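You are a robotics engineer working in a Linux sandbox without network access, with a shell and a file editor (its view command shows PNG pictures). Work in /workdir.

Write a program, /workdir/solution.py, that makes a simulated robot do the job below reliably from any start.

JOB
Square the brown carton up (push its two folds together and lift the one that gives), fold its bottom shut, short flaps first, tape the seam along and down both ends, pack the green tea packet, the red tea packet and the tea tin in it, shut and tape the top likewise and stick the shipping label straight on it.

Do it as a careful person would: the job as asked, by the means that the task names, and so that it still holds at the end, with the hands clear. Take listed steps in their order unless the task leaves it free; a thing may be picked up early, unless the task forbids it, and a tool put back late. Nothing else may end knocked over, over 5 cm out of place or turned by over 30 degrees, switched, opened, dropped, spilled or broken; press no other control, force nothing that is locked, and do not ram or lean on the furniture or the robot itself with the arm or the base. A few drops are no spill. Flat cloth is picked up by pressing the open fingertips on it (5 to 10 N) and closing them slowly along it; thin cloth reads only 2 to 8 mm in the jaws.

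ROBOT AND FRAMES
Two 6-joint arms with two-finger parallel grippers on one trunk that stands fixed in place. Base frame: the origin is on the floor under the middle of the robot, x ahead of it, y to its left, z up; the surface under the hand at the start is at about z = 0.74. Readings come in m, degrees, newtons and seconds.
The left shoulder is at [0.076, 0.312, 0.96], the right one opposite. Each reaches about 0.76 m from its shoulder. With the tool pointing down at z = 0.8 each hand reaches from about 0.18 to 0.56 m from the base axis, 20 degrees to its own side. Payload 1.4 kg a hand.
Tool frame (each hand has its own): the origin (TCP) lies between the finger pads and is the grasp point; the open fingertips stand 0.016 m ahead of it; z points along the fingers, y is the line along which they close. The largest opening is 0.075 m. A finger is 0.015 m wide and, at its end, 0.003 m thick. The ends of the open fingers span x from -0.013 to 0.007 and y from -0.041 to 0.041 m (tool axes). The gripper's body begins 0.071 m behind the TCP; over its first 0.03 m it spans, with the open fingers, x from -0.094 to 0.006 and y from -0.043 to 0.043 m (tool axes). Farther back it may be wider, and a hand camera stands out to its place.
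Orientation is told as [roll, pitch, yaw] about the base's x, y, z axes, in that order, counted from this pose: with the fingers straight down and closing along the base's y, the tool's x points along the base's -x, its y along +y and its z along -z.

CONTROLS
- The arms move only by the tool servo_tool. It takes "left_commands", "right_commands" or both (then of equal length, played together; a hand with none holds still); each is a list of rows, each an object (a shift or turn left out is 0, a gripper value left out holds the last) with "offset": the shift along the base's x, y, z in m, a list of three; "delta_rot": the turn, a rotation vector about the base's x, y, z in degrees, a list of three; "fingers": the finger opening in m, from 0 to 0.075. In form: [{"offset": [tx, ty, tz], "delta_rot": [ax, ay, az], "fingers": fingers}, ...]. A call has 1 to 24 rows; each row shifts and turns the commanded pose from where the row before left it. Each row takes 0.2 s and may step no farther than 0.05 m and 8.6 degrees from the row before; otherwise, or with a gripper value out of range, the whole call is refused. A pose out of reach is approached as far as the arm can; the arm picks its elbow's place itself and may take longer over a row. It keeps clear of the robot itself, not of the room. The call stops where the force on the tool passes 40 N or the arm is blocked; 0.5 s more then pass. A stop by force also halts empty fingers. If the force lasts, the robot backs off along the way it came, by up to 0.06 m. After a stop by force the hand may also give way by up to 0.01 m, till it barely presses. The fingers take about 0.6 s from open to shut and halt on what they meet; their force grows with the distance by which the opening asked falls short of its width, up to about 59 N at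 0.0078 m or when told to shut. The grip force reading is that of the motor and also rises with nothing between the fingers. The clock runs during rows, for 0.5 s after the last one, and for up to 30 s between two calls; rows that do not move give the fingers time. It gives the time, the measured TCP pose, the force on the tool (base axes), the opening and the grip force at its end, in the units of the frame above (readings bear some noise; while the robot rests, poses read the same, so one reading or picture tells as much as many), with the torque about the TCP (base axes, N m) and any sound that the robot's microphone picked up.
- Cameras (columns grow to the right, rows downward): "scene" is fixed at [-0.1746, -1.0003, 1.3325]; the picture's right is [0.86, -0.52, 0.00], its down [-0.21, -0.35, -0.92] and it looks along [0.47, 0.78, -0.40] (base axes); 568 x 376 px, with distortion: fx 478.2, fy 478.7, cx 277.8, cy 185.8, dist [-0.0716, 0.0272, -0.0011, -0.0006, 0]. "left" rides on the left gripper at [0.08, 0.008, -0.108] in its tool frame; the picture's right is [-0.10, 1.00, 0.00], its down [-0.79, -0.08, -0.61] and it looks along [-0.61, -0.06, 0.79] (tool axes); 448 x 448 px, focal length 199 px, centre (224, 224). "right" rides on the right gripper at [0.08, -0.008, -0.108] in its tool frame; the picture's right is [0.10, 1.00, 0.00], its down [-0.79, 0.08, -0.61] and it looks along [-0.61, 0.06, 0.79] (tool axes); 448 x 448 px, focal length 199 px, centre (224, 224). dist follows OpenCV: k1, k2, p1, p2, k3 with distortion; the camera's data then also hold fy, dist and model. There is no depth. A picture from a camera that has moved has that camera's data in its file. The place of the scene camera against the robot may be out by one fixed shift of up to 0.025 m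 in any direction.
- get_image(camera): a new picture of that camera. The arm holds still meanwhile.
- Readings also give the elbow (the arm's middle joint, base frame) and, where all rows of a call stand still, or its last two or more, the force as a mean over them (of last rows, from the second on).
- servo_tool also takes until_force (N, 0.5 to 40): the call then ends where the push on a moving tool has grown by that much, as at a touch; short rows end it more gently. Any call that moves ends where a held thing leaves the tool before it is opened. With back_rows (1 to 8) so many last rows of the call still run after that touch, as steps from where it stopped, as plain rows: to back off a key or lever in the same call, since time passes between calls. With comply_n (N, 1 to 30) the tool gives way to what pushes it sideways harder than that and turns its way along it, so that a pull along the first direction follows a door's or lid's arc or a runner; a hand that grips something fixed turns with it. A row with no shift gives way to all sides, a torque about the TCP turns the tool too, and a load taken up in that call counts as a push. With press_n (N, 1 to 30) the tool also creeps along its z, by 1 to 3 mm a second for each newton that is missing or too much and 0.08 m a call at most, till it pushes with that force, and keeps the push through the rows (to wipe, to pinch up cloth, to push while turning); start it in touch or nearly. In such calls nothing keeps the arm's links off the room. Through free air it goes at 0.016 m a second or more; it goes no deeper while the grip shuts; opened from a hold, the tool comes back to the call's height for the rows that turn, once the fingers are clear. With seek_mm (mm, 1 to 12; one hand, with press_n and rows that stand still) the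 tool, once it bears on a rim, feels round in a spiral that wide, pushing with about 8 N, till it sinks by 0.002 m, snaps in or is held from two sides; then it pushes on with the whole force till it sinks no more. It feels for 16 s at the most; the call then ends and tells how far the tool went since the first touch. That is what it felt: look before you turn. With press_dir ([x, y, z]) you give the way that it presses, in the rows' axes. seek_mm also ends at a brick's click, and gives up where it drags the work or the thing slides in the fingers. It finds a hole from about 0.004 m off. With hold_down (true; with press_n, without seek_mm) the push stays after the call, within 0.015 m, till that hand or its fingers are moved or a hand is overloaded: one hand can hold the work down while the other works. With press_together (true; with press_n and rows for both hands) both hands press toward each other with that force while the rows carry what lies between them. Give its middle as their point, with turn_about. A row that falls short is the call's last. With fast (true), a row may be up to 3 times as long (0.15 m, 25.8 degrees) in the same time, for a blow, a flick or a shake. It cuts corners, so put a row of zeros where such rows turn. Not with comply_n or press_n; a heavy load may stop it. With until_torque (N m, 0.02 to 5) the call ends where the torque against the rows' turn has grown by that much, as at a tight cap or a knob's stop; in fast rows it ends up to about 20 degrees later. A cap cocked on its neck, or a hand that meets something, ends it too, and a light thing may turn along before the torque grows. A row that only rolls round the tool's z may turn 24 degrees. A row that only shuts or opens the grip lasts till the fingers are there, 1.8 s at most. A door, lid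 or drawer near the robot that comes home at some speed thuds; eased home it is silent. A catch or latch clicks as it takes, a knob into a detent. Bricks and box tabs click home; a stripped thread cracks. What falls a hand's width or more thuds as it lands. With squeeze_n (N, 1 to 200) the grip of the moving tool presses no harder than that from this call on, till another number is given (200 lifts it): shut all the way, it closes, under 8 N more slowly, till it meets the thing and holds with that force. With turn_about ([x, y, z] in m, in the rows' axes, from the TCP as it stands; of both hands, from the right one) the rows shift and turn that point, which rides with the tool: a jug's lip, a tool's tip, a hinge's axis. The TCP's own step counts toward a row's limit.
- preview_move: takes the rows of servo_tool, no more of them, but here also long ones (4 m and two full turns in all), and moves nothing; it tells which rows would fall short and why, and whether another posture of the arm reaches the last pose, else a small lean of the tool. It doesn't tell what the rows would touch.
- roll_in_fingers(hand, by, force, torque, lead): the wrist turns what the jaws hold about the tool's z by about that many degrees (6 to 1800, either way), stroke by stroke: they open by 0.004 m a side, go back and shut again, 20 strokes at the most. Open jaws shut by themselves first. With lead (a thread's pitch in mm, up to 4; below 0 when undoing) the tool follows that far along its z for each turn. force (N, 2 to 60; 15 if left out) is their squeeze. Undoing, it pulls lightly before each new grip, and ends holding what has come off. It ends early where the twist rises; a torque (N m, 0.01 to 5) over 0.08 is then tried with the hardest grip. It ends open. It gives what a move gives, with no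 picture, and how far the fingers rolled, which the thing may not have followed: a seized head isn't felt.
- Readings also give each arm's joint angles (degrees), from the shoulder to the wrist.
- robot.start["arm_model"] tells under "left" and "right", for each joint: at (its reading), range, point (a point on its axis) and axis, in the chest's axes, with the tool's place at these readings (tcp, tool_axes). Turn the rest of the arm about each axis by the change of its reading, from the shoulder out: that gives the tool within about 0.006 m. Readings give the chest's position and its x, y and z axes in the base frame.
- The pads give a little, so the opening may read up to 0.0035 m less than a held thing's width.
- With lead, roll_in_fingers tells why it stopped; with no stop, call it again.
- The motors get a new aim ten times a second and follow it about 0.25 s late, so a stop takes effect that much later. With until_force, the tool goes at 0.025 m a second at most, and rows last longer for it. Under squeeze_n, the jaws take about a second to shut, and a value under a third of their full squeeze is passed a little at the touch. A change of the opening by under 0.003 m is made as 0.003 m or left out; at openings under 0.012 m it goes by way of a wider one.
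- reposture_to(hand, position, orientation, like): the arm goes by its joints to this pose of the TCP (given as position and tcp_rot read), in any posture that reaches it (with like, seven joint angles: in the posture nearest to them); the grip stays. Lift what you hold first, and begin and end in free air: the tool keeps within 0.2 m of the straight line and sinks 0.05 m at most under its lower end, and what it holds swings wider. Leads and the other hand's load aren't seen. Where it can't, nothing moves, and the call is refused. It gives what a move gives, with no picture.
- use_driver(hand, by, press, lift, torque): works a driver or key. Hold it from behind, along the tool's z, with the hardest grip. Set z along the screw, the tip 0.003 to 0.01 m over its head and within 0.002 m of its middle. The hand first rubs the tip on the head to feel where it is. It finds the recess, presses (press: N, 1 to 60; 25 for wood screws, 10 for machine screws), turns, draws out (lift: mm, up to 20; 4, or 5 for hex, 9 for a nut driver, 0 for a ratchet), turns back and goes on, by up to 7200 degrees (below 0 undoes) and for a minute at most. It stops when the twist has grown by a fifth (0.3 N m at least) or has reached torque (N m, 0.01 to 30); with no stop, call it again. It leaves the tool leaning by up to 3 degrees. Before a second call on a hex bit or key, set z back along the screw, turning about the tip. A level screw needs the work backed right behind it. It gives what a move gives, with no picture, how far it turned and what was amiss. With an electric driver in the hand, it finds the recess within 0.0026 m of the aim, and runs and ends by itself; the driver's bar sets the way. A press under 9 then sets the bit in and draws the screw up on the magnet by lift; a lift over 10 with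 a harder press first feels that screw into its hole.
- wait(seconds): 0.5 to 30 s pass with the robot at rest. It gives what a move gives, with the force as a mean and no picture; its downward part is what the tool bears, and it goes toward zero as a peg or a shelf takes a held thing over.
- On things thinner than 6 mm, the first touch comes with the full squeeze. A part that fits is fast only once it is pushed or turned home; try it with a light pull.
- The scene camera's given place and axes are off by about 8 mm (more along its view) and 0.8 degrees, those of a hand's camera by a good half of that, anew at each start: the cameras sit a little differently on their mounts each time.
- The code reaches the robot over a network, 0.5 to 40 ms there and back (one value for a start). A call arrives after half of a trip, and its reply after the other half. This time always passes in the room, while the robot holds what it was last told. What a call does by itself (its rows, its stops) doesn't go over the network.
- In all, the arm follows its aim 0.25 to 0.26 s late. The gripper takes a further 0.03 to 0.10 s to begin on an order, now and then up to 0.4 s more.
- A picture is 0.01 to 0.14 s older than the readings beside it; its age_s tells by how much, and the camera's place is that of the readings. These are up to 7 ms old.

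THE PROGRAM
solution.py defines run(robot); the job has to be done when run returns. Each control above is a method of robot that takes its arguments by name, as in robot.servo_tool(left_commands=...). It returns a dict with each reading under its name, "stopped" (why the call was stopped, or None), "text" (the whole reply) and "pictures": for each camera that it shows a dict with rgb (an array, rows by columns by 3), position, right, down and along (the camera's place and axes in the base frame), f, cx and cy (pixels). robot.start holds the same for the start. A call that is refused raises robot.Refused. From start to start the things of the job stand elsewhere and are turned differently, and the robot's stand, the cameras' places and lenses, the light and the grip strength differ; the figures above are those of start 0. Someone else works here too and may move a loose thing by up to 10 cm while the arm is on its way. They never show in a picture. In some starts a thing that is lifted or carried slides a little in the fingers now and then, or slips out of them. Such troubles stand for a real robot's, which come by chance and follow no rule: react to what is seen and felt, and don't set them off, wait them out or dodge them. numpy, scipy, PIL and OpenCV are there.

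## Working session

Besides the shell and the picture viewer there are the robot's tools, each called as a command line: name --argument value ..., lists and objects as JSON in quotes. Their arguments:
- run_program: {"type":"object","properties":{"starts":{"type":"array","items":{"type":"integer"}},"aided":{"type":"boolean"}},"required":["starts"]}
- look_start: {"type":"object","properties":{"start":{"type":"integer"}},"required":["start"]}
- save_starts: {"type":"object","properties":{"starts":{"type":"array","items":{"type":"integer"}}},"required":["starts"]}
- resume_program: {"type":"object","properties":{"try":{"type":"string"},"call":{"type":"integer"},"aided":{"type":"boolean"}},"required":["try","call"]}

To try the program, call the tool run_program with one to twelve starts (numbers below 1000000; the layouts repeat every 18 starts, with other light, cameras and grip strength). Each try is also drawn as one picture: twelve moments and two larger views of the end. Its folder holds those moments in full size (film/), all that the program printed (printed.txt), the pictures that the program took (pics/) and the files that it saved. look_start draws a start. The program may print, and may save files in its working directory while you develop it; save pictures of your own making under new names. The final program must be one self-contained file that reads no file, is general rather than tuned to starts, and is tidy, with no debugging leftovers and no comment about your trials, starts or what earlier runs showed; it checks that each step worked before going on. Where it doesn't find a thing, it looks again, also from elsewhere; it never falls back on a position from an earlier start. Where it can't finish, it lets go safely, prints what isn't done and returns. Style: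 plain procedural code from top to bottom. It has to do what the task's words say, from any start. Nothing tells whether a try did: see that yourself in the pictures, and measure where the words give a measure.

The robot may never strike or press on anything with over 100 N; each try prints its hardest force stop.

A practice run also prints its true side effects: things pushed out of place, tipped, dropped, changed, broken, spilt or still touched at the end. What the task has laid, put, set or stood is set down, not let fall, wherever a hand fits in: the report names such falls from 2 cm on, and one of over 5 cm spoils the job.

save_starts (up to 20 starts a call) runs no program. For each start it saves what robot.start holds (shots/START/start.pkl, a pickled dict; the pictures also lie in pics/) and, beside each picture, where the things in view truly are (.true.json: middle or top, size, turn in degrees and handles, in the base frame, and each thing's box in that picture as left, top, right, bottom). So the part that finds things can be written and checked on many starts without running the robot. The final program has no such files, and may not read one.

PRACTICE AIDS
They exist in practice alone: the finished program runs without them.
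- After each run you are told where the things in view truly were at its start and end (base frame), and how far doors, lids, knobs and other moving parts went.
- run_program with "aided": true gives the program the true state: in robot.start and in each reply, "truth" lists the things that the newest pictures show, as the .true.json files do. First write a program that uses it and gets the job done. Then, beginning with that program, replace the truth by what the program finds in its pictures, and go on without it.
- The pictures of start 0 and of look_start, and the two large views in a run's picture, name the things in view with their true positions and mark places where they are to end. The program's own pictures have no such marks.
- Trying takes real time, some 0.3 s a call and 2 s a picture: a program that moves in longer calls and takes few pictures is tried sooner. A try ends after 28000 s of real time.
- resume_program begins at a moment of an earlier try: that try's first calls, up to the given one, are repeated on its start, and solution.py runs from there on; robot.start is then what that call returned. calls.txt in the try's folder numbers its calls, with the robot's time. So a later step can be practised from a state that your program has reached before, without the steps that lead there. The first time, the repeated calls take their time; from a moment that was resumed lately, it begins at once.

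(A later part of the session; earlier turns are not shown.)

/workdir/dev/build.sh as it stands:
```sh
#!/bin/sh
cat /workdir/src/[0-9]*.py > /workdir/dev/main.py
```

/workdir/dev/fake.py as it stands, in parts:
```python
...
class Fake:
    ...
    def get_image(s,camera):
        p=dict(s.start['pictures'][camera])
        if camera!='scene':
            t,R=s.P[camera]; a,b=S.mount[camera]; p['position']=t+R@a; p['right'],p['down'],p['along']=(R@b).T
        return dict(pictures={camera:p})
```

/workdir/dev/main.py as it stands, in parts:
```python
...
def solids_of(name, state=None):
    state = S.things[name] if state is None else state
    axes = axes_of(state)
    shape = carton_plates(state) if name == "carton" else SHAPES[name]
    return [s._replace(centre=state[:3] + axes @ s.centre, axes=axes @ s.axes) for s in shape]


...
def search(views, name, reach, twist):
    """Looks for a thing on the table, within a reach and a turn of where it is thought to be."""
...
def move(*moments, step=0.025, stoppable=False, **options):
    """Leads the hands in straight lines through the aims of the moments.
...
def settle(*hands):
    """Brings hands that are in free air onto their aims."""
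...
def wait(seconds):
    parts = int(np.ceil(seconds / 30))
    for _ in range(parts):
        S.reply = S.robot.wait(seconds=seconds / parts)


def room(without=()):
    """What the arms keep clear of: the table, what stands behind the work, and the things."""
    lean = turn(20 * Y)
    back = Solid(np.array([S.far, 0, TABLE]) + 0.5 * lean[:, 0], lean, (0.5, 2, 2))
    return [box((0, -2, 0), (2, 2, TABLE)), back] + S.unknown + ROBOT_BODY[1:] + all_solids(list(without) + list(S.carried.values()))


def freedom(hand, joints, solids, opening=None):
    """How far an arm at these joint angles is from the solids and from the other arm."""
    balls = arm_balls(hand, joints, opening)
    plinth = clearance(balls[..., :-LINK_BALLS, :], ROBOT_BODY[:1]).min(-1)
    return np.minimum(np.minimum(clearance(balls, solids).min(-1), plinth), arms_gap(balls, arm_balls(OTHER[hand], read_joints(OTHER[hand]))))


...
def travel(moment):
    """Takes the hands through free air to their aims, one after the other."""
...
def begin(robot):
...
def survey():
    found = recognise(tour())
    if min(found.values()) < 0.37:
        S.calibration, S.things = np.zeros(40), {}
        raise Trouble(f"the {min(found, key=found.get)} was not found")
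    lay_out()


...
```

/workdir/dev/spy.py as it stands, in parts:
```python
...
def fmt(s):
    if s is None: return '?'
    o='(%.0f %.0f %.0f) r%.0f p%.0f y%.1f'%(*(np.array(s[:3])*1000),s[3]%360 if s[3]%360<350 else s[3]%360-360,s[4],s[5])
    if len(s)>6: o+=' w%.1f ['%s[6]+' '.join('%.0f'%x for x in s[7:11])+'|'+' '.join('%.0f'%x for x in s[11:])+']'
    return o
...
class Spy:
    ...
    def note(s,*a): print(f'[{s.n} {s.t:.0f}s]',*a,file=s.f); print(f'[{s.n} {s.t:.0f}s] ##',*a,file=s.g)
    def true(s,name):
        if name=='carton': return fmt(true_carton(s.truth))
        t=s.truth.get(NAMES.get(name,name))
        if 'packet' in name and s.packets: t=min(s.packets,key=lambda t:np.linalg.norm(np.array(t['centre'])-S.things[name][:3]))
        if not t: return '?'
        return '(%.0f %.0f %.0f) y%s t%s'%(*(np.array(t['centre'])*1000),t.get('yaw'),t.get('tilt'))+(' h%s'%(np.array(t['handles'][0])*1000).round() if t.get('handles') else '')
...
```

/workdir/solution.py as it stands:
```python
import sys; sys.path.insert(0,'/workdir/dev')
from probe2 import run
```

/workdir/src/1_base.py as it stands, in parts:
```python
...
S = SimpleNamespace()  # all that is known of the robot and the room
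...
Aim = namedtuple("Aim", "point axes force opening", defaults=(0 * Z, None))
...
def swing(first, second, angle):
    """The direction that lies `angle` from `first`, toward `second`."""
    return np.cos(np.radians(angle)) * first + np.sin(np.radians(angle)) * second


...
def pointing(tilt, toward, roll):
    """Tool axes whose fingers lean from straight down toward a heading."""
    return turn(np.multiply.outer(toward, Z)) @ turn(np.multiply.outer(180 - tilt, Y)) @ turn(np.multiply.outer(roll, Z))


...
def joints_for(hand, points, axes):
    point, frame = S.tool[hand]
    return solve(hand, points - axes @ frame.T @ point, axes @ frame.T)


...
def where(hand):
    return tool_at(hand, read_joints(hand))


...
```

```bash
cd /workdir; for r in runs/072_start* runs/069* runs/068*; do python - "$r" <<'E'
import sys,re,os
f=sys.argv[1]+'/log.txt'
if os.path.exists(f):
  L=open(f).read().split('\n')
  for i,l in enumerate(L):
    if 'tape_seam/withdraw' in l or ('tape_seam/park' in l and 'tape_seam/withdraw' not in L[i-1]):
        f=lambda s: re.sub(r' w8.*| w9.*','',s[s.find(' l e='):]) if ' l e=' in s else s[:60]
        print(sys.argv[1][5:],'U',f(L[i-1]),'|',f(L[i]).split('g0')[-1])
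E
done; grep -n "pinning(0, \|pointing(52\|def pinning" -A0 runs/072_start54/solution.py dev/main_0*.py | head; cat dev/wrapper.py; sed -n 1,40p dev/probe2.py
```

```text
072_start54 U  l e=[ 2 -1 -1]/0 F=[ 0 -1 -3] g0 (427 -217 866) r180 p-0 y121.8 |  (427 -217 866) r180 p-0 y121.8
072_start54 U  l e=[ 3 -1  3]/1 F=[-3  2  0] g0 (428 -217 792) r-0 p-0 y121.2 |  (428 -217 792) r-0 p-0 y121.2
072_start54 U  l e=[3 0 0]/1 F=[ 1 -1 -2] g0 (434 -229 792) r-0 p0 y121.0 |  (434 -229 792) r-0 p0 y121.0
072_start54 U  l e=[1 0 1]/0 F=[ 1 -2 -3] g0 (440 -240 792) r-0 p-0 y121.3 |  (440 -240 792) r-0 p-0 y121.3
072_start55 U  l e=[ 3  2 -2]/1 F=[ 4 -2 -1] g0 (425 -230 866) r180 p0 y123.6 |  (425 -230 866) r180 p0 y123.7
072_start55 U  l e=[ 1  0 -2]/0 F=[ 0  0 -2] g0 (422 -229 792) r0 p0 y121.9 |  (422 -229 792) r0 p0 y121.9
072_start56 U  l e=[ 1  1 -3]/0 F=[ 1 -1 -3] g0 (419 -208 866) r180 p-0 y121.6 |  (419 -208 866) r180 p-0 y121.6
072_start56 U  l e=[-1  1 -4]/1 F=[ 6 -2 -2] g0 (419 -207 792) r0 p-0 y121.2 |  (419 -207 792) r0 p-0 y121.2
072_start56 U  l e=[ 22 -12   4]/4 F=[0 0 1] g0 (419 -207 792) r0 p-0 y121.2 |  (419 -207 792) r0 p-0 y121.2
072_start57 U  l e=[ 0 -1 -6]/1 F=[ 2  0 -2] g0 (424 -242 866) r180 p0 y121.7 |  (424 -242 866) r180 p-0 y121.7
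072_start57 U  l e=[4 0 3]/1 F=[-7  4 -1] g0 (435 -252 866) r180 p0 y124.4 |  (435 -252 866) r180 p-0 y124.4
072_start57 U  l e=[ 3 -2  5]/1 F=[-3  1 -1] g0 (466 -303 792) r0 p-0 y133.0 |  (466 -303 792) r0 p-0 y133.0
072_start58 U  l e=[ 2 -2  4]/2 F=[-2  1 -2] g0 (472 -297 866) r180 p-0 y120.2 |  (472 -297 866) r180 p-0 y120.2
072_start58 U  l e=[ 2 -2  5]/1 F=[-6  5  0] g0 (477 -300 866) r180 p-0 y122.2 |  (477 -300 866) r180 p-0 y122.2
072_start58 U  l e=[1 0 2]/1 F=[ 1  0 -3] g0 (470 -305 792) r0 p0 y117.3 |  (470 -305 792) r0 p0 y117.3
072_start58 U  l e=[ 6 -5  3]/2 F=[ 2 -1  2] g0 (470 -305 792) r0 p0 y117.3 |  (470 -305 792) r0 p0 y117.3
072_start59 U  l e=[-1  1 -5]/0 F=[ 0  0 -3] g0 (420 -221 866) r180 p0 y123.4 |  (420 -221 866) r180 p0 y123.4
072_start59 U  l e=[4 0 1]/1 F=[ 3 -2  1] g0 (427 -228 866) r180 p0 y124.5 |  (427 -228 866) r180 p0 y124.5
072_start59 U  l e=[ 0  2 -1]/1 F=[-2  0 -2] g0 (434 -238 866) r180 p0 y125.8 |  (434 -238 866) r180 p0 y125.8
072_start60 U  l e=[0 0 1]/1 F=[-2  2 -2] g0 (431 -246 866) r180 p-0 y123.3 |  (432 -246 866) r180 p-0 y123.3
072_start60 U  l e=[2 1 1]/1 F=[ 0  0 -2] g0 (434 -250 792) r-0 p-0 y121.9 |  (434 -250 792) r-0 p-0 y121.9
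072_start61 U  l e=[3 0 2]/1 F=[-4  0 -2] g0 (376 -233 866) r180 p0 y125.2 |  (376 -233 866) r180 p-0 y125.2
072_start61 U  l e=[3 0 1]/1 F=[ 0  0 -2] g0 (375 -232 792) r-0 p0 y121.3 |  (375 -232 792) r-0 p0 y121.3
072_start62 U  l e=[ 0 -1  3]/1 F=[-3  2 -2] g0 (429 -228 866) r180 p-0 y124.6 |  (429 -228 866) r180 p-0 y124.6
072_start62 U  l e=[ 1  1 -5]/1 F=[-2  0 -2] g0 (430 -232 866) r180 p-0 y125.1 |  (430 -232 866) r180 p-0 y125.1
072_start62 U  l e=[ 0  2 -4]/1 F=[-3  2 -1] g0 (437 -241 866) r180 p-0 y125.4 |  (437 -241 866) r180 p-0 y125.4
072_start63 U  l e=[ 3 -1  1]/1 F=[-1  0 -2] g0 (420 -238 866) r180 p-0 y124.4 |  (420 -238 866) r180 p-0 y124.4
072_start63 U  l e=[ 4 -2 -1]/1 F=[ 0  0 -3] g0 (418 -234 792) r0 p0 y121.7 |  (418 -234 792) r0 p0 y121.7
072_start67 U  l e=[ 2  0 -3]/1 F=[ 2 -1 -2] g0 (381 -234 866) r180 p0 y121.9 |  (381 -234 866) r180 p-0 y121.9
072_start67 U  l e=[2 0 1]/0 F=[ 1  0 -2] g0 (378 -235 792) r0 p0 y120.6 |  (378 -235 792) r0 p0 y120.6
dev/main_062.py:1662:def pinning(rise, press=0):
--
dev/main_062.py:1665:    return Aim(centre + 0.06 * along + 0.056 * across + (0.054 + rise) * Z, pointing(52, heading(along) + 131, -70), -press * Z, 0)
--
dev/main_062.py:1734:    move(dict(left=pinning(0, 12)), step=0.01)
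--
dev/main_064.py:1740:def pinning(rise, press=0):
--
dev/main_064.py:1743:    return Aim(centre + 0.06 * along + 0.056 * across + (0.054 + rise) * Z, pointing(52, heading(along) + 131, -70), -press * Z, 0)
--
import sys; sys.path.insert(0,'/workdir/dev')
import spy
def run(robot): spy.go(robot)
import sys,pickle,glob,re; sys.path.insert(0,'/workdir/dev')
import main as M
from main import *
def run(robot):
    begin(robot); now={h:read_joints(h) for h in SIDES}; out=[]
    for run,n in (('076_start83',324),('076_start74',None),('076_start87',None)):
      for roll in (180,360):
        D=pickle.load(open(glob.glob(f'/workdir/runs/{run}/state_*_6.pkl')[0],'rb')); vars(S).update(D['S']); S.calibration=np.zeros(40)
        S.things['carton'][BOTTOM]=90
        if roll==360: S.things['carton'][TOP]=90
        S.things['carton']=placed(S.taping_spot,122,roll); S.tool=dict(left=(FINGERTIP,EYE),right=TO_TAPE)
        centre,along,across=carton_axes(); S.load={h:np.zeros((0,4)) for h in SIDES}; S.opening=dict(left=0,right=0.021)
        for tilt in (36,44,52,60):
          for tw in (101,111,121,131,141):
           for pl in (0.06,0.03):
            jl,sp=joints_for('left',centre+pl*along+0.056*across+0.045*Z,pointing(tilt,heading(along)+tw,-70))
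            if sp<0: out.append((run,roll,tilt,tw,pl,jl,None)); continue
            res=[]
            for st in (OVER_THE_EDGE,CUTTING[0]):
                ds=np.arange(-30,61,5)
                aims=[rolling(st[0]+d/1000,*st[1:3]) for d in ds]
                jr,sr=joints_for('right',np.array([s.point for s in aims]),np.array([s.axes for s in aims]))
                safeR=np.array([-10,0,80,20,90,0.])
                L=np.array([now['left'],now['left'],(now['left']+jl)/2,jl]+[jl]*(len(jr)+1)); R=np.array([now['right'],safeR,safeR,safeR,(safeR+jr[0])/2,*jr])
                cmd={}
                for h,P in (('left',L),('right',R)):
                    _,t,ax=arm(h,P,NOMINAL)
                    cmd[h+'_commands']=[{'offset':s.tolist(),'delta_rot':w.tolist()} for s,w in zip(np.diff(t,axis=0),turn_between(ax[:-1],ax[1:]))]
                try: t=robot.preview_move(**cmd)['text']
                except robot.Refused as e: t='REFUSED '+str(e)
                res.append((t,L,R))
            out.append((run,roll,tilt,tw,pl,jl,res))
    pickle.dump(out,open('/workdir/dev/probe2.pkl','wb'))
```

```bash
cd /workdir; cat src/2_things.py src/5_survey.py
```

```text
# ---------------------------------------------------------------- the things

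# A thing's state begins with its place and its roll, pitch and yaw. The carton's goes on with
# the angle between its walls and with the angles of its flaps (0 is open, 90 is shut).
ROLL, YAW, WALLS = 3, 5, 6
BOTTOM, TOP = np.arange(7, 11), np.arange(11, 15)  # two long flaps, then two short ones
LENGTH, WIDTH, LONG_HINGE, SHORT_HINGE, FLAP, CARD = 0.21, 0.15, 0.0505, 0.047, 0.075, 0.0033
BOARD_TOP = TABLE + 0.008
GUN_HEIGHT = BOARD_TOP + 0.029
ITEMS = ("green tea packet", "red tea packet", "tea tin")
GRIPPED = {"green tea packet": 0.051, "red tea packet": 0.051, "tea tin": 0.049, "tape gun": 0.021, "label": 0}  # the fingers' gap


def disc(x, y, low, high, radius, colour):
    return Solid(np.array([x, y, (low + high) / 2]), EYE, (radius, radius, (high - low) / 2), colour, True)


SHAPES = {
    "green tea packet": [box((-0.0475, -0.026, 0), (0.0475, 0.026, 0.04), "green")],
    "red tea packet": [box((-0.0475, -0.026, 0), (0.0475, 0.026, 0.04), "red")],
    "tea tin": [disc(0, 0, 0, 0.041, 0.025, "yellow")],
    "feeder": [box((-0.023, -0.059, 0), (0.084, 0.059, 0.0735), "black"), box((-0.057, -0.038, 0.0735), (0.057, 0.038, 0.0755), "white")],
    "label": [box((-0.057, -0.038, -0.0005), (0.057, 0.038, 0.0005), "white")],
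    "tea board": [box((-0.165, -0.11, 0), (0.165, 0.11, 0.008), "card")],
    "gun board": [box((-0.165, -0.1, 0), (0.165, 0.1, 0.008), "card")],
    "tape gun": [box((-0.29, 0.0255, -0.019), (-0.166, 0.0465, 0.0155), "red"),  # the handle; the roller is the origin
                 disc(-0.1055, 0.0608, -0.022, 0.0245, 0.0536, "tape"),
                 disc(-0.1055, 0.0608, 0.021, 0.0259, 0.0368, "red"),
                 disc(0, 0, -0.024, 0.025, 0.012, None)],
}
ROBOT_BODY = [box((-0.07, -0.4, 0.76), (0.17, 0.4, 0.852)), box((-0.06, -0.03, 0.852), (0, 0.03, 1.5))]


def carton_plates(state):
    """Each wall followed by its bottom and top flap: front, back, left, right."""
    short, outward = swing(-X, Y, state[WALLS]), swing(Y, X, state[WALLS])
    walls = [(-WIDTH / 2 * short, X, -Y, LENGTH, LONG_HINGE), (WIDTH / 2 * short, X, Y, LENGTH, LONG_HINGE),
             (LENGTH / 2 * X, short, outward, WIDTH, SHORT_HINGE), (-LENGTH / 2 * X, short, -outward, WIDTH, SHORT_HINGE)]
    plates = []
    for (middle, along, out, length, hinge), bottom, top in zip(walls, state[BOTTOM], state[TOP]):
        middle = middle + CARD / 2 * out
        plates.append(Solid(middle, np.array([along, out, Z]).T, (length / 2, CARD / 2, hinge), "card"))
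        for up, angle in ((-Z, bottom), (Z, top)):
            reach = swing(up, -out, angle)
            plates.append(Solid(middle + hinge * up + FLAP / 2 * reach, np.array([along, swing(out, up, angle), reach]).T,
                                (length / 2 - 0.003, CARD / 2, FLAP / 2), "card"))
    return plates


def axes_of(state):
    return turn(state[YAW] * Z) @ turn(state[4] * Y) @ turn(state[ROLL] * X)


def state_of(point, axes):
    return np.r_[point, Rotation.from_matrix(axes).as_euler("xyz", degrees=True)]


def solids_of(name, state=None):
    state = S.things[name] if state is None else state
    axes = axes_of(state)
    shape = carton_plates(state) if name == "carton" else SHAPES[name]
    return [s._replace(centre=state[:3] + axes @ s.centre, axes=axes @ s.axes) for s in shape]


def resting(name, state):
    """The state raised or lowered till the thing stands on the table."""
    state = state.copy()
    state[2] += TABLE - corners(solids_of(name, state))[:, 2].min()
    return state


def all_solids(without=()):
    return [s for name in S.things if name not in without for s in solids_of(name)]


@lru_cache(None)
def rim(half, is_round):
    """Points on the edges of a box or a disc, each with the edge's direction."""
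    if is_round:
        angles = np.linspace(0, 360, int(half[0] * 700), endpoint=False)[:, None]
        return np.vstack([np.hstack([half[0] * swing(X, Y, angles) + up * half[2] * Z, swing(Y, -X, angles)]) for up in (-1, 1)])
    rows = []
    for axis in range(3):
        count = int(half[axis] / 0.005)
        for first, second in ((-1, -1), (-1, 1), (1, -1), (1, 1)):
            rows += [np.r_[np.roll([(2 * k + 1) / count - 1, first, second], axis) * half, EYE[axis]] for k in range(count)]
    return np.array(rows)


def outline(solids):
    rims = [rim(s.half, s.round) for s in solids]
    return (np.vstack([s.centre + r[:, :3] @ s.axes.T for s, r in zip(solids, rims)]),
            np.vstack([r[:, 3:] @ s.axes.T for s, r in zip(solids, rims)]))


def hidden(eye, points, solids):
    """Which points lie behind or in one of the solids."""
    covered = np.zeros(len(points), bool)
    for s in solids:
        start, ray, half = (eye - s.centre) @ s.axes, (points - eye) @ s.axes + 1e-12, np.array(s.half) - 0.0004
        first, second = (-half - start) / ray, (half - start) / ray
        enter, leave = np.minimum(first, second), np.maximum(first, second)
        if s.round:
            square = (ray[:, :2] ** 2).sum(1)
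            nearest = -ray[:, :2] @ start[:2] / square
            chord = np.sqrt(np.maximum(nearest ** 2 - (start[:2] @ start[:2] - half[0] ** 2) / square, 0))
            enter[:, 0], leave[:, 0] = nearest - chord, nearest + chord
        covered |= enter.max(1) < np.minimum(leave.min(1), 1)
    return covered


# ---------------------------------------------------------------- the first look round

def begin(robot):
    S.robot, S.reply, S.heard, S.mount, S.taped, S.slots = robot, robot.start, "", {}, False, []
    S.calibration, S.things, S.carried, S.taken_from, S.gun_shift = np.zeros(40), {}, {}, {}, np.zeros(6)
    S.far, S.unknown = 0.56, [box((0.17, -2, 0), (2, 2, TABLE + 0.13))]
    S.tool = {hand: (FINGERTIP, EYE) for hand in SIDES}
    S.load = {hand: np.zeros((0, 4)) for hand in SIDES}
    S.opening, S.push = dict.fromkeys(SIDES, OPEN), dict.fromkeys(SIDES, 0 * Z)
    S.sent, S.joints, S.bias, S.trend, S.aim = {}, {}, {}, {}, {}
    for hand in SIDES:
        resume_from_reading(hand)
        make_view(hand, robot.start["pictures"][hand])


# For each hand: the y of the spot to look at, and the joint angles to look from.
TOUR = {"right": [(-0.55, (-35, -15, 95, 65, 90, 0)), (-0.5, (5, 0, 90, 70, 60, 60)), (-0.3, (-20, -10, 100, 60, 110, -50)),
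                  (-0.2, (30, 10, 80, 70, 70, 90)), (-0.1, (15, -15, 100, 55, 100, 0)), (-0.1, (40, 15, 85, 65, 80, -80))],
        "left": [(0.1, (0, -10, 95, 65, 70, 0)), (0.0, (-35, 10, 85, 65, 100, 80)), (0.0, (-15, 15, 80, 70, 70, -70)),
                 (-0.15, (-60, 0, 95, 55, 115, -20)), (-0.2, (-45, 25, 70, 60, 90, 40))]}


def tour():
    views = [snap(camera) for camera in ("scene", *SIDES)]
    for hand, stops in TOUR.items():
        park(OTHER[hand])
        for y, near in stops:
            views.append(glance(hand, np.array([0.44, y, TABLE]), 0.42, np.array(near)))
            if len(views) == 4:
                views.append(snap("scene"))
    park("left")
    return views + [snap("scene")]


def doubt_of(name, place, twist):
    """How far off a thing that stands on the table may be."""
    doubt = np.zeros(len(S.things[name]))
    doubt[[0, 1, YAW]] = place, place, twist * (name != "tea tin")
    return doubt


def discover(name, views):
    """Looks for a thing where it was found before and all over the table. Gives how well the pictures bear it out."""
    tried = [(search(views, name, 0.012, 6), S.things[name])] if name in S.things else []
    if name == "carton":
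        S.things[name] = np.r_[0.47, -0.2, TABLE + 0.006, 90, 0, 90, 2, np.zeros(8)]
    else:
        S.things[name] = np.array([0.47, -0.2, GUN_HEIGHT if name == "tape gun" else BOARD_TOP, 0, 0, 0])
    search(views, name, np.array([0.3, 0.55]), {"carton": 45, "tea tin": 0, "tape gun": 180, "feeder": 180}.get(name, 90))
    score, S.things[name] = max(tried + [(search(views, name, 0.012, 6), S.things[name])], key=lambda pair: pair[0])
    return score / len(views)


def recognise(views):
    """Finds the things in the pictures and calibrates the arms and the cameras by them."""
    S.calibration, S.information, S.things = np.zeros(40), np.diag(CALIBRATION_DOUBT ** -2), {}
    for view in views:
        place_camera(view)
    for hand in SIDES:
        calibrate_mount(hand, [view for view in views if view.camera == hand])
    unlearned = S.calibration.copy(), S.information.copy()
    scores = {name: discover(name, [view for view in views if view.camera == "scene"]) for name in ("carton", "feeder") + ITEMS}
    S.things = {name: S.things[name] for name in scores if scores[name] >= min(0.8, max(scores.values()) - 0.15)}
    for slack in (0.015, 0.004, 0):
        for view in views:
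            align(view, slack)
        S.calibration, S.information = unlearned
        found, _ = fit(views, {name: doubt_of(name, 0.05, 10) for name in S.things}, (6, 5, 4, 3, 3, 2), learn=True)
        if not slack:
            return found
        for view in views:
            view.error = np.zeros(6)
            place_camera(view)
        for name in ("carton", "feeder", "tape gun") + ITEMS:
            discover(name, views)
        for board, name, offset in (("tea board", "feeder", [-0.07, 0, 0]), ("gun board", "tape gun", [-0.14, 0.048, 0])):
            state = S.things[name]
            S.things[board] = np.r_[(state[:3] + axes_of(state) @ offset)[:2], TABLE, state[3:]]
            search(views, board, 0.045, 12)


def lay_out():
    """Notes the free stretch of the table between the two boards, and the place to work at."""
    tea, gun = corners(solids_of("tea board")), corners(solids_of("gun board"))
    S.near, S.far = min(tea[:, 0].min(), gun[:, 0].min()), max(tea[:, 0].max(), gun[:, 0].max()) + 0.015
    S.right_end, S.left_end = gun[:, 1].max(), tea[:, 1].min()
    S.unknown = [box((S.near - 0.02, tea[:, 1].max() + 0.045, 0), (2, 2, TABLE + 0.065))]
    S.spot = np.array([max(min(0.42, S.far - 0.2), S.near + 0.075), S.left_end - 0.145, 0])
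    S.taping_spot = np.minimum(S.spot, [1, max(-0.235, S.right_end + 0.17), 0])
    S.packing_spot = np.minimum(S.spot, [1, max(-0.285 + 0.65 * (S.spot[0] - 0.42), S.left_end - 0.25), 0])


def survey():
    found = recognise(tour())
    if min(found.values()) < 0.37:
        S.calibration, S.things = np.zeros(40), {}
        raise Trouble(f"the {min(found, key=found.get)} was not found")
    lay_out()


# ---------------------------------------------------------------- looking again

def best_state(views, name, states, parts):
    """The state at which the pictures bear these parts of a thing out best."""
    others, scores = all_solids([name]) + ROBOT_BODY, []
    for state in states:
        solids = solids_of(name, state)
        blockers = others + [solid for k, solid in enumerate(solids) if k not in parts]
        scores.append(sum(evidence(view, features(view, [solids[k] for k in parts], blockers), state[:3], np.zeros((1, 6)), 3)[0]
                          for view in views))
    return states[int(np.argmax(scores))].copy()


def locate(views, name):
    """Finds a thing where it was thought to be, or farther off if it fits clearly better there."""
    before = S.things[name].copy()
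    search(views, name, 0.13, 45 * (name != "tea tin"))
    far_score, far_state = search(views, name, 0.01, 4 * (name != "tea tin")), S.things[name]
    S.things[name] = before
    if search(views, name, 0.015, 5 * (name != "tea tin")) < far_score - 0.15:
        S.things[name] = far_state


def refine(views, name, guesses, flaps):
    """Fits a thing to the pictures, the carton with some of its flaps. Gives the share of edges found and the doubt left."""
    doubt, tried = doubt_of(name, 0.01, 3), []
    for guess in guesses:
        S.things[name] = guess.copy()
        tried.append((search(views, name, np.array([0.05, 0.09]), 15), S.things[name]))
    if tried:
        S.things[name] = max(tried, key=lambda pair: pair[0])[1]
    locate(views, name)
    for flap in flaps:
        states = np.repeat([S.things[name]], 30, 0)
        states[:, flap] = np.linspace(-45, 100, 30)
        S.things[name] = best_state(views, name, states, [3 * ((flap - BOTTOM[0]) % 4) + 1 + (flap >= TOP[0])])
        doubt[flap] = 5
    doubt[2] = 0.002
    if name == "carton":
        doubt[WALLS] = 5
    found, unsure = fit(views, landmarks() | {name: doubt})
    if name == "carton":
        S.things[name] = resting(name, S.things[name])
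    return found[name], unsure[name][:2].max()


def skewed(walls, share=0):
    """The carton's state at another angle of its walls. Its long walls take a share of the change."""
    state = S.things["carton"].copy()
    state[YAW] += share * (walls - state[WALLS]) * np.cos(np.radians(state[ROLL]))
    state[WALLS] = walls
    return resting("carton", state)


def measure(views, name, guesses, flaps):
    """Tells how unsure a thing's place stays. An untaped carton that fits badly may have been skewed."""
    found, unsure = refine(views, name, guesses, flaps)
    if name == "carton" and found < 0.42 and S.things[name][WALLS] > 45 and S.things[name][BOTTOM[0]] < 75:
        found, unsure = refine(views, name, [S.things[name]] + [skewed(walls, 0.6) for walls in range(35, 105, 7)], flaps)
    return unsure if found > 0.3 else np.inf


def landmarks():
    return {name: doubt_of(name, 0.0007, 0.3) for name in S.things if name not in S.carried.values()}


def measure_grip(views, hand):
    """Fits a carried thing to the pictures, and notes how it lies in the fingers."""
    name = S.carried[hand]
    state, (_, tcp, tool) = S.things[name], arm(hand, read_joints(hand))
    shown = [(view, features(view, solids_of(name), all_solids([name]))) for view in views]
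    spread = np.array([0.005, 0.002, 0.005, 2, 6, 2]) * np.kron(np.eye(2), tool)

    def score(moves, blur):
        unlikely = (np.linalg.solve(spread, moves.T) ** 2).sum(0)
        return sum(evidence(view, feature, tcp, moves, blur) for view, feature in shown) - 0.01 * unlikely

    slip = anneal(score, np.random.default_rng(0).normal(size=(1500, 6)) @ spread.T, np.array([0.001] * 3 + [0.5] * 3))[0]
    S.things[name] = state_of(tcp + slip[:3] + turn(slip[3:]) @ (state[:3] - tcp), turn(slip[3:]) @ axes_of(state))
    found, _ = fit(views, landmarks() | {name: np.array([0.004] * 3 + [1.5] * 3)})
    if found[name] > 0.3:
        use(hand, (S.things[name][:3] - tcp) @ tool, tool.T @ axes_of(S.things[name]))
    S.things[name] = state_of(*where(hand))


def look(name, guesses=(), flaps=(), within=0.002):
    """Finds a thing again, if need be from elsewhere. Tells whether it and the hands stayed put."""
    before, points = S.things[name].copy(), corners(solids_of(name))
    wait(0.5)
    S.views = [snap(camera) for camera in ("scene", *SIDES) if camera == "scene" or camera in S.carried or in_field(camera, points)]
    if measure(S.views, name, guesses, flaps) < within:
        for hand in S.carried:
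            if S.carried[hand] == "tape gun":
                measure_grip(S.views, hand)
        return np.linalg.norm(S.things[name][:2] - before[:2]) < 0.015 and abs(S.things[name][YAW] - before[YAW]) < 8
    for hand in sorted(set(SIDES) - set(S.carried), key=lambda hand: np.linalg.norm(FEET[hand] - before[:3])):
        S.things[name] = before.copy()
        S.views.append(glance(hand, points.mean(0), 0.35))
        if measure(S.views, name, guesses, flaps) < 1.5 * within:
            return False
    S.things[name] = before
    raise Trouble(f"the {name} was not found")


def approach(plan, leeway, name="carton", tools=None, within=0.002):
    """Takes the hands to the first moment of a plan, and plans anew by a last look from there."""
    for attempt in range(4):
        moments = plan()
        turn_hands(moments, leeway, tools, [name] if name in GRIPPED else [])
        travel(moments[0])
        if look(name, within=within * (1 + attempt)):
            return plan()
    raise Trouble(f"the {name} does not stay where it is")
```

```bash
cd /workdir; diff <(sed -n '/^def tape_seam/,/^def taped_share/p' dev/main_064.py) <(sed -n '/^def tape_seam/,/^def taped_share/p' dev/main_076.py); ls dev/main_0*; grep -n "ANY_WAY =" src/*; sed -n 1,60p src/6_square.py
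```

```text
19,24c19,22
<     S.heard = ""
<     roll_tape(UP_THE_END, along)
<     note_end_wall()
<     roll_tape(FIRST_HALF[:1], along)
<     roll_tape(FIRST_HALF[1:], Z)
<     if "rip" not in S.heard:
---
>     near_end = roll_tape(UP_THE_END, along)
>     feel_end_wall(0.008)
>     seam = roll_tape(FIRST_HALF[:1], along) + roll_tape(FIRST_HALF[1:], Z)
>     if "rip" not in near_end + seam:
34c32
<     roll_tape(SECOND_HALF, Z)
---
>     seam += roll_tape(SECOND_HALF, Z)
36,37c34,39
<     S.heard = ""
<     roll_tape(DOWN_THE_END, along)
---
>     far_end = roll_tape(DOWN_THE_END[:1], along)
>     for _ in range(4):
>         far_end += roll_tape(DOWN_THE_END[1:2], along)
>         if feel_end_wall(0.004):
>             break
>     far_end += roll_tape(DOWN_THE_END[2:], along)
39,40c41,42
<         if "snap" not in S.heard:
<             roll_tape([stage], along)
---
>         if "snap" not in far_end:
>             far_end += roll_tape([stage], along)
42c44
<     if "snap" not in S.heard:
---
>     if "snap" not in far_end + S.heard:
46a49,50
>     if "rip" not in near_end or "snap" in near_end + seam:
>         raise Trouble("the tape does not run in one piece from the near end")
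dev/main_062.py
dev/main_064.py
dev/main_067.py
dev/main_072.py
dev/main_076.py
src/6_square.py:3:ANY_WAY = [15 * X, 15 * Y, 30 * Z]  # the leeway of a hand that works with its shut fingertips
# ---------------------------------------------------------------- squaring the carton up

ANY_WAY = [15 * X, 15 * Y, 30 * Z]  # the leeway of a hand that works with its shut fingertips
SET = 0.62  # the share of a bend that a fold keeps


def carton_axes():
    along = swing(X, Y, S.things["carton"][YAW])
    return S.things["carton"][:3].copy(), along, np.cross(along, Z)


def placed(point, yaw, roll=None):
    """The carton's state when it stands at another place."""
    state = S.things["carton"].copy()
    state[[0, 1, ROLL, YAW]] = point[0], point[1], state[ROLL] if roll is None else roll, yaw
    return resting("carton", state)


def lying(walls, slide=0):
    """The state of the carton on its side at another angle of the walls, its lowest wall slid along."""
    state, along = S.things["carton"].copy(), carton_axes()[1]
    state[:3] += WIDTH / 2 * (swing(-along, Z, walls) - swing(-along, Z, state[WALLS])) + slide * along
    state[WALLS] = walls
    return resting("carton", state)


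def drag_flat(goal):
    """Slides the flat carton under the fingertips of both hands to a place, square to the robot."""
    def pressing(state, rise, force):
        along = swing(X, Y, state[YAW])
        return {hand: Aim(np.r_[state[:2], TABLE + 0.012 + rise] + side * 0.08 * along, leaning(along, -side * 20, 12, side * 15), force, 0)
                for hand, side in SIDES.items()} | dict(carton=state)

    def plan():
        start, end = S.things["carton"].copy(), placed(goal, 90)
        return [pressing(start, 0.07, 0 * Z), pressing(start, 0.01, 0 * Z), pressing(start, 0, -5 * Z),
                pressing(end, 0, 2 * unit(end - start)[:3] * [1, 1, 0] - 5 * Z), pressing(end, 0, -4 * Z), pressing(end, 0.06, 0 * Z)]

    _, near, down, slide, rest, away = approach(plan, dict.fromkeys(SIDES, ANY_WAY))
    move(near)
    settle(*SIDES)
    move(down, slide, step=0.01)
    trim(SIDES, 0.8, Z)
    move(rest)
    move(away)


def stopping(walls, push, slide=0, lift=0):
    """The left fingertips stop the carton at its left fold. Also gives its right fold and the push there."""
    state, along = lying(walls, slide), carton_axes()[1]
    half = WIDTH / 2 * swing(-along, Z, walls) - LENGTH / 2 * along
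    foot = (state[:3] - half + 0.003 * along) * [1, 1, 0] + (TABLE + 0.002 + lift) * Z
    force = push * unit(half) if lift else 0.7 * push * (unit(half) @ along) * along - 5 * Z
    left = Aim(foot, leaning(along, np.interp(walls, [82, 87], [-26, -42]), 8, 20), force, 0)
    return dict(left=left, carton=state), state[:3] + half + lift / 2 * Z, -push * unit(half)


def push_at(walls):
    return np.interp(walls, [10, 15, 22, 30, 45, 60, 82], [24, 19, 15, 13, 11, 9, 7])
```

```bash
cd /workdir; sed -i 's/^LOAD_ROOM = .*/LOAD_ROOM = 0.045/' src/1_base.py; sh dev/build.sh; cat > dev/hook.py <<'E'
import sys; sys.path.insert(0,'/workdir/dev')
import spy as P
import main as M
from main import *
CASES=[(52,70),(52,90),(40,70),(60,70),(60,90),(52,0),(52,40),(30,70),(45,100),(52,70),(20,0),(45,0)]
def run(robot):
    spy=P.Spy(robot); begin(spy); survey(); spy.note('survey',*[f'{n}: {P.fmt(S.things[n][:6])} T {spy.true(n)};' for n in S.things if 'board' not in n])
    pl=solids_of('carton'); flap=min([pl[k] for k in (1,2,4,5)],key=lambda s:s.centre[0]-50*s.centre[2])
    top=flap.centre-(0.0375-0.019)*flap.axes[:,2]+0.0017*Z
    import os,re
    n=int(re.search(r'start(\d+)',os.getcwd())[1]) if 'start' in os.getcwd() else int(abs(S.reply['right_position'][0]*1e5))
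    spy.note(os.getcwd(),n)
    tilt,roll=CASES[n%12]
    def aim(tw,rise,f=0*Z): return Aim(top+rise*Z,pointing(tilt,tw,roll),f,0)
    tw=max(range(-40,70,10),key=lambda tw:min(joints_for('right',*aim(tw,0)[:2])[1],15)+500*min(0.01,freedom('right',joints_for('right',*aim(tw,0.01)[:2])[0],room(['carton']),0)))
    spy.note('case',tilt,roll,tw)
    travel(dict(right=aim(tw,0.06))); move(dict(right=aim(tw,0.02))); settle('right')
    d=swing(X,Y,tw)
    for f in (8,11,14,17,20,24,28):
        move(dict(right=aim(tw,0,-f*Z)),step=0.01); e=where('right')[0]-top; F=S.reply['right_contact_force']
        move(*[dict(right=aim(tw,0,-f*Z+s*0.25*f*d)) for s in (1,1,-1,-1,1,1,0)]); wait(2); e2=where('right')[0]-top
        move(dict(right=aim(tw,0.02)),step=0.012)
        spy.get_image(camera='scene')
        spy.note('f',f,(e*1000).round(1),F,(e2*1000).round(1),'up',((where('right')[0]-S.aim['right'].point)*1000).round(),spy.true('carton'))
        settle('right')
E
cat > solution.py <<'E'
import sys; sys.path.insert(0,'/workdir/dev')
from hook import run
E
```

```text
(no output)
```

run_program --starts '[0,1,2,3,5,6,7,8,9,10,11,4]' --aided true

```text
start 0: the program crashed; ended at 178 s after 92 calls; force stops 1, the hardest at 43 N; side effects: order carton back bottom is still touched; picture: runs/078_start0/film.png
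truly, at the start (base frame, m): brown carton middle [0.43, -0.141, 0.742], turned -91.0 degrees; tea packet middle [0.379, 0.246, 0.768], turned -91.0 degrees; brown carton inside top [0.385, -0.141, 0.818], turned -91.0 degrees; tea packet middle [0.376, 0.084, 0.768], turned -91.0 degrees; tea tin middle [0.378, 0.165, 0.768], turned -91.0 degrees; shipping label middle [0.548, 0.162, 0.823], turned -91.0 degrees; brown carton left bottom flap middle [0.345, -0.11, 0.748], turned to 0.0 degrees (shut 90.0, open 0.0); brown carton front bottom flap middle [0.341, -0.14, 0.742], turned to 0.0 degrees (shut 90.0, open 0.0); brown carton left wall middle [0.43, -0.111, 0.748], turned to 2.0 degrees (shut 90.0, open 0.0); brown carton back bottom flap middle [0.339, -0.29, 0.751], turned to 0.0 degrees (shut 90.0, open 0.0); brown carton left top flap middle [0.515, -0.112, 0.748], turned to 0.0 degrees (shut 90.0, open 0.0); brown carton back wall middle [0.427, -0.291, 0.751], turned to 178.0 degrees (shut 90.0, open 0.0); brown carton right bottom flap middle [0.342, -0.32, 0.744], turned to -0.0 degrees (shut 90.0, open 0.0); brown carton front top flap middle [0.519, -0.143, 0.742], turned to 0.0 degrees (shut 90.0, open 0.0); brown carton right wall middle [0.427, -0.321, 0.744], turned to 2.0 degrees (shut 90.0, open 0.0); brown carton back top flap middle [0.516, -0.292, 0.751], turned to 0.0 degrees (shut 90.0, open 0.0)
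truly, at the end (base frame, m): brown carton middle [0.441, -0.137, 0.745], turned -91.0 degrees; tea packet middle [0.379, 0.246, 0.768], turned -91.0 degrees; brown carton inside top [0.396, -0.139, 0.822], turned -91.0 degrees; tea packet middle [0.376, 0.084, 0.768], turned -91.0 degrees; tea tin middle [0.378, 0.165, 0.768], turned -91.0 degrees; shipping label middle [0.548, 0.162, 0.823], turned -91.0 degrees; brown carton back bottom flap middle [0.349, -0.285, 0.749], turned to 0.4 degrees (shut 90.0, open 0.0); brown carton right bottom flap middle [0.352, -0.315, 0.742], turned to -0.0 degrees (shut 90.0, open 0.0); brown carton back wall middle [0.438, -0.287, 0.749], turned to 178.0 degrees (shut 90.0, open 0.0); brown carton right wall middle [0.437, -0.317, 0.742], turned to 2.0 degrees (shut 90.0, open 0.0); brown carton front bottom flap middle [0.352, -0.135, 0.745], turned to 0.0 degrees (shut 90.0, open 0.0); brown carton right top flap middle [0.522, -0.319, 0.742], turned to 0.0 degrees (shut 90.0, open 0.0); brown carton back top flap middle [0.527, -0.289, 0.749], turned to 0.0 degrees (shut 90.0, open 0.0); brown carton left bottom flap middle [0.357, -0.105, 0.753], turned to 0.0 degrees (shut 90.0, open 0.0); brown carton left wall middle [0.442, -0.107, 0.753], turned to 2.0 degrees (shut 90.0, open 0.0); brown carton front top flap middle [0.53, -0.139, 0.745], turned to -0.0 degrees (shut 90.0, open 0.0)
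truly, parts that move: brown carton left bottom flap turns from 90 (shut) to 0 (open) degrees: 0 at the start, 0 to 0 on the way, 0 at the end; brown carton front bottom flap turns from 90 (shut) to 0 (open) degrees: 0 at the start, 0 to 0 on the way, 0 at the end; brown carton left wall turns from 90 (shut) to 0 (open) degrees: 2 at the start, 2 to 2 on the way, 2 at the end; brown carton back bottom flap turns from 90 (shut) to 0 (open) degrees: 0 at the start, 0 to 0.5 on the way, 0.4 at the end; brown carton left top flap turns from 90 (shut) to 0 (open) degrees: 0 at the start, 0 to 0 on the way, 0 at the end; brown carton back wall turns from 90 (shut) to 0 (open) degrees: 178 at the start, 178 to 178 on the way, 178 at the end; brown carton right bottom flap turns from 90 (shut) to 0 (open) degrees: -0 at the start, -0 to -0 on the way, -0 at the end; brown carton front top flap turns from 90 (shut) to 0 (open) degrees: 0 at the start, 0 to 0 on the way, -0 at the end
Traceback (most recent call last):
  File "/workdir/dev/hook.py", line 20, in run
    move(dict(right=aim(tw,0,-f*Z)),step=0.01); e=where('right')[0]-top; F=S.reply['right_contact_force']
    ~~~~^^^^^^^^^^^^^^^^^^^^^^^^^^^^^^^^^^^^^^
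  File "/workdir/dev/main.py", line 766, in move
    raise Trouble(f"the arm was stopped: {stopped}")
main.Trouble: the arm was stopped: stopped in row 10 (right hand): the force on the tool passed its limit at 43 N (the readings are from after the stop); the commanded pose is now the measured one

start 1: the program ran to its end; ended at 185 s after 89 calls; force stops 0; side effects: order carton back bottom is still touched; picture: runs/078_start1/film.png
truly, at the start (base frame, m): brown carton middle [0.429, -0.195, 0.742], turned -76.0 degrees; tea packet middle [0.346, 0.146, 0.768], turned -90.0 degrees; brown carton inside top [0.386, -0.206, 0.818], turned -76.0 degrees; tea packet middle [0.346, -0.016, 0.768], turned -90.0 degrees; tea tin middle [0.346, 0.065, 0.768], turned -90.0 degrees; shipping label middle [0.516, 0.065, 0.823], turned -90.0 degrees; parts board middle [0.446, 0.065, 0.744], turned -90.0 degrees; brown carton left bottom flap middle [0.339, -0.187, 0.748], turned to 0.0 degrees (shut 90.0, open 0.0); brown carton front bottom flap middle [0.343, -0.217, 0.742], turned to 0.1 degrees (shut 90.0, open 0.0); label feeder middle [0.542, 0.065, 0.785], turned -90.0 degrees; brown carton left wall middle [0.421, -0.166, 0.748], turned to 2.0 degrees (shut 90.0, open 0.0); tea towel middle [0.429, 0.296, 0.768], its own corners [[0.437, 0.395, 0.749], [0.537, 0.352, 0.745], [0.493, 0.296, 0.775], [0.313, 0.304, 0.745]], 17% lying open; washing tub middle [0.446, 0.315, 0.77], turned -90.0 degrees; brown carton back bottom flap middle [0.38, -0.362, 0.751], turned to 0.0 degrees (shut 90.0, open 0.0); brown carton left top flap middle [0.504, -0.145, 0.748], turned to 0.0 degrees (shut 90.0, open 0.0); brown carton front top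 flap middle [0.515, -0.173, 0.742], turned to 0.1 degrees (shut 90.0, open 0.0)
truly, at the end (base frame, m): brown carton middle [0.435, -0.195, 0.77], turned -77.0 degrees; brown carton inside top [0.397, -0.214, 0.848], turned -77.0 degrees; tea packet middle [0.346, -0.016, 0.768], turned -90.0 degrees; shipping label middle [0.516, 0.065, 0.823], turned -90.0 degrees; brown carton back bottom flap middle [0.382, -0.361, 0.77], turned to 0.4 degrees (shut 90.0, open 0.0); brown carton right bottom flap middle [0.391, -0.388, 0.755], turned to 0.0 degrees (shut 90.0, open 0.0); brown carton back wall middle [0.468, -0.341, 0.766], turned to 174.8 degrees (shut 90.0, open 0.0); brown carton right wall middle [0.474, -0.37, 0.751], turned to 5.2 degrees (shut 90.0, open 0.0); brown carton front bottom flap middle [0.348, -0.215, 0.774], turned to 0.1 degrees (shut 90.0, open 0.0); brown carton left bottom flap middle [0.347, -0.186, 0.788], turned to 0.0 degrees (shut 90.0, open 0.0); brown carton back top flap middle [0.555, -0.321, 0.762], turned to 0.0 degrees (shut 90.0, open 0.0); brown carton right top flap middle [0.557, -0.35, 0.747], turned to 0.0 degrees (shut 90.0, open 0.0); brown carton left wall middle [0.429, -0.167, 0.784], turned to 5.2 degrees (shut 90.0, open 0.0); brown carton front top flap middle [0.521, -0.175, 0.765], turned to 0.1 degrees (shut 90.0, open 0.0); brown carton left top flap middle [0.512, -0.148, 0.78], turned to 0.0 degrees (shut 90.0, open 0.0); red tape gun middle [0.436, -0.594, 0.777], turned -1.0 degrees
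truly, parts that move: brown carton left bottom flap turns from 90 (shut) to 0 (open) degrees: 0 at the start, 0 to 0 on the way, 0 at the end; brown carton front bottom flap turns from 90 (shut) to 0 (open) degrees: 0.1 at the start, 0.1 to 0.1 on the way, 0.1 at the end; brown carton left wall turns from 90 (shut) to 0 (open) degrees: 2 at the start, 2 to 5.2 on the way, 5.2 at the end; brown carton back bottom flap turns from 90 (shut) to 0 (open) degrees: 0 at the start, 0 to 0.5 on the way, 0.4 at the end; brown carton left top flap turns from 90 (shut) to 0 (open) degrees: 0 at the start, 0 to 0 on the way, 0 at the end; brown carton front top flap turns from 90 (shut) to 0 (open) degrees: 0.1 at the start, 0.1 to 0.1 on the way, 0.1 at the end; brown carton back wall turns from 90 (shut) to 0 (open) degrees: 178 at the start, 174.8 to 178 on the way, 174.8 at the end; brown carton right bottom flap turns from 90 (shut) to 0 (open) degrees: -0 at the start, -0 to -0 on the way, 0 at the end

start 2: the program crashed; ended at 132 s after 60 calls; force stops 1, the hardest at 43 N; side effects: order carton back bottom is still touched; picture: runs/078_start2/film.png
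truly, at the start (base frame, m): brown carton middle [0.4, -0.09, 0.742], turned -75.0 degrees; tea packet middle [0.346, 0.246, 0.768], turned -90.0 degrees; brown carton inside top [0.357, -0.102, 0.818], turned -75.0 degrees; tea packet middle [0.346, 0.084, 0.768], turned -90.0 degrees; tea tin middle [0.346, 0.165, 0.768], turned -90.0 degrees; shipping label middle [0.516, 0.165, 0.823], turned -90.0 degrees; brown carton left bottom flap middle [0.311, -0.084, 0.748], turned to 0.0 degrees (shut 90.0, open 0.0); brown carton front bottom flap middle [0.315, -0.114, 0.742], turned to 0.0 degrees (shut 90.0, open 0.0); brown carton left wall middle [0.392, -0.061, 0.748], turned to 2.0 degrees (shut 90.0, open 0.0); brown carton left top flap middle [0.474, -0.039, 0.748], turned to 0.0 degrees (shut 90.0, open 0.0); brown carton front top flap middle [0.486, -0.067, 0.742], turned to 0.0 degrees (shut 90.0, open 0.0); brown carton back bottom flap middle [0.354, -0.258, 0.751], turned to 0.0 degrees (shut 90.0, open 0.0); parts board middle [0.446, 0.165, 0.744], turned -90.0 degrees; brown carton back wall middle [0.44, -0.235, 0.751], turned to 178.0 degrees (shut 90.0, open 0.0); brown carton right bottom flap middle [0.366, -0.286, 0.744], turned to -0.0 degrees (shut 90.0, open 0.0); label feeder middle [0.542, 0.165, 0.785], turned -90.0 degrees
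truly, at the end (base frame, m): brown carton middle [0.41, -0.081, 0.745], turned -72.0 degrees; tea packet middle [0.346, 0.246, 0.768], turned -90.0 degrees; brown carton inside top [0.368, -0.097, 0.822], turned -72.0 degrees; tea packet middle [0.346, 0.084, 0.768], turned -90.0 degrees; tea tin middle [0.346, 0.165, 0.768], turned -90.0 degrees; shipping label middle [0.516, 0.165, 0.823], turned -90.0 degrees; brown carton back bottom flap middle [0.372, -0.251, 0.749], turned to 0.4 degrees (shut 90.0, open 0.0); brown carton right bottom flap middle [0.385, -0.279, 0.742], turned to -0.0 degrees (shut 90.0, open 0.0); brown carton back wall middle [0.456, -0.224, 0.749], turned to 178.0 degrees (shut 90.0, open 0.0); brown carton right wall middle [0.466, -0.252, 0.742], turned to 2.0 degrees (shut 90.0, open 0.0); brown carton front bottom flap middle [0.325, -0.109, 0.745], turned to 0.1 degrees (shut 90.0, open 0.0); brown carton left bottom flap middle [0.32, -0.079, 0.753], turned to 0.0 degrees (shut 90.0, open 0.0); brown carton right top flap middle [0.547, -0.226, 0.742], turned to 0.1 degrees (shut 90.0, open 0.0); brown carton back top flap middle [0.541, -0.196, 0.749], turned to 0.0 degrees (shut 90.0, open 0.0); brown carton left wall middle [0.401, -0.053, 0.753], turned to 2.0 degrees (shut 90.0, open 0.0); brown carton front top flap middle [0.494, -0.053, 0.745], turned to 0.1 degrees (shut 90.0, open 0.0)
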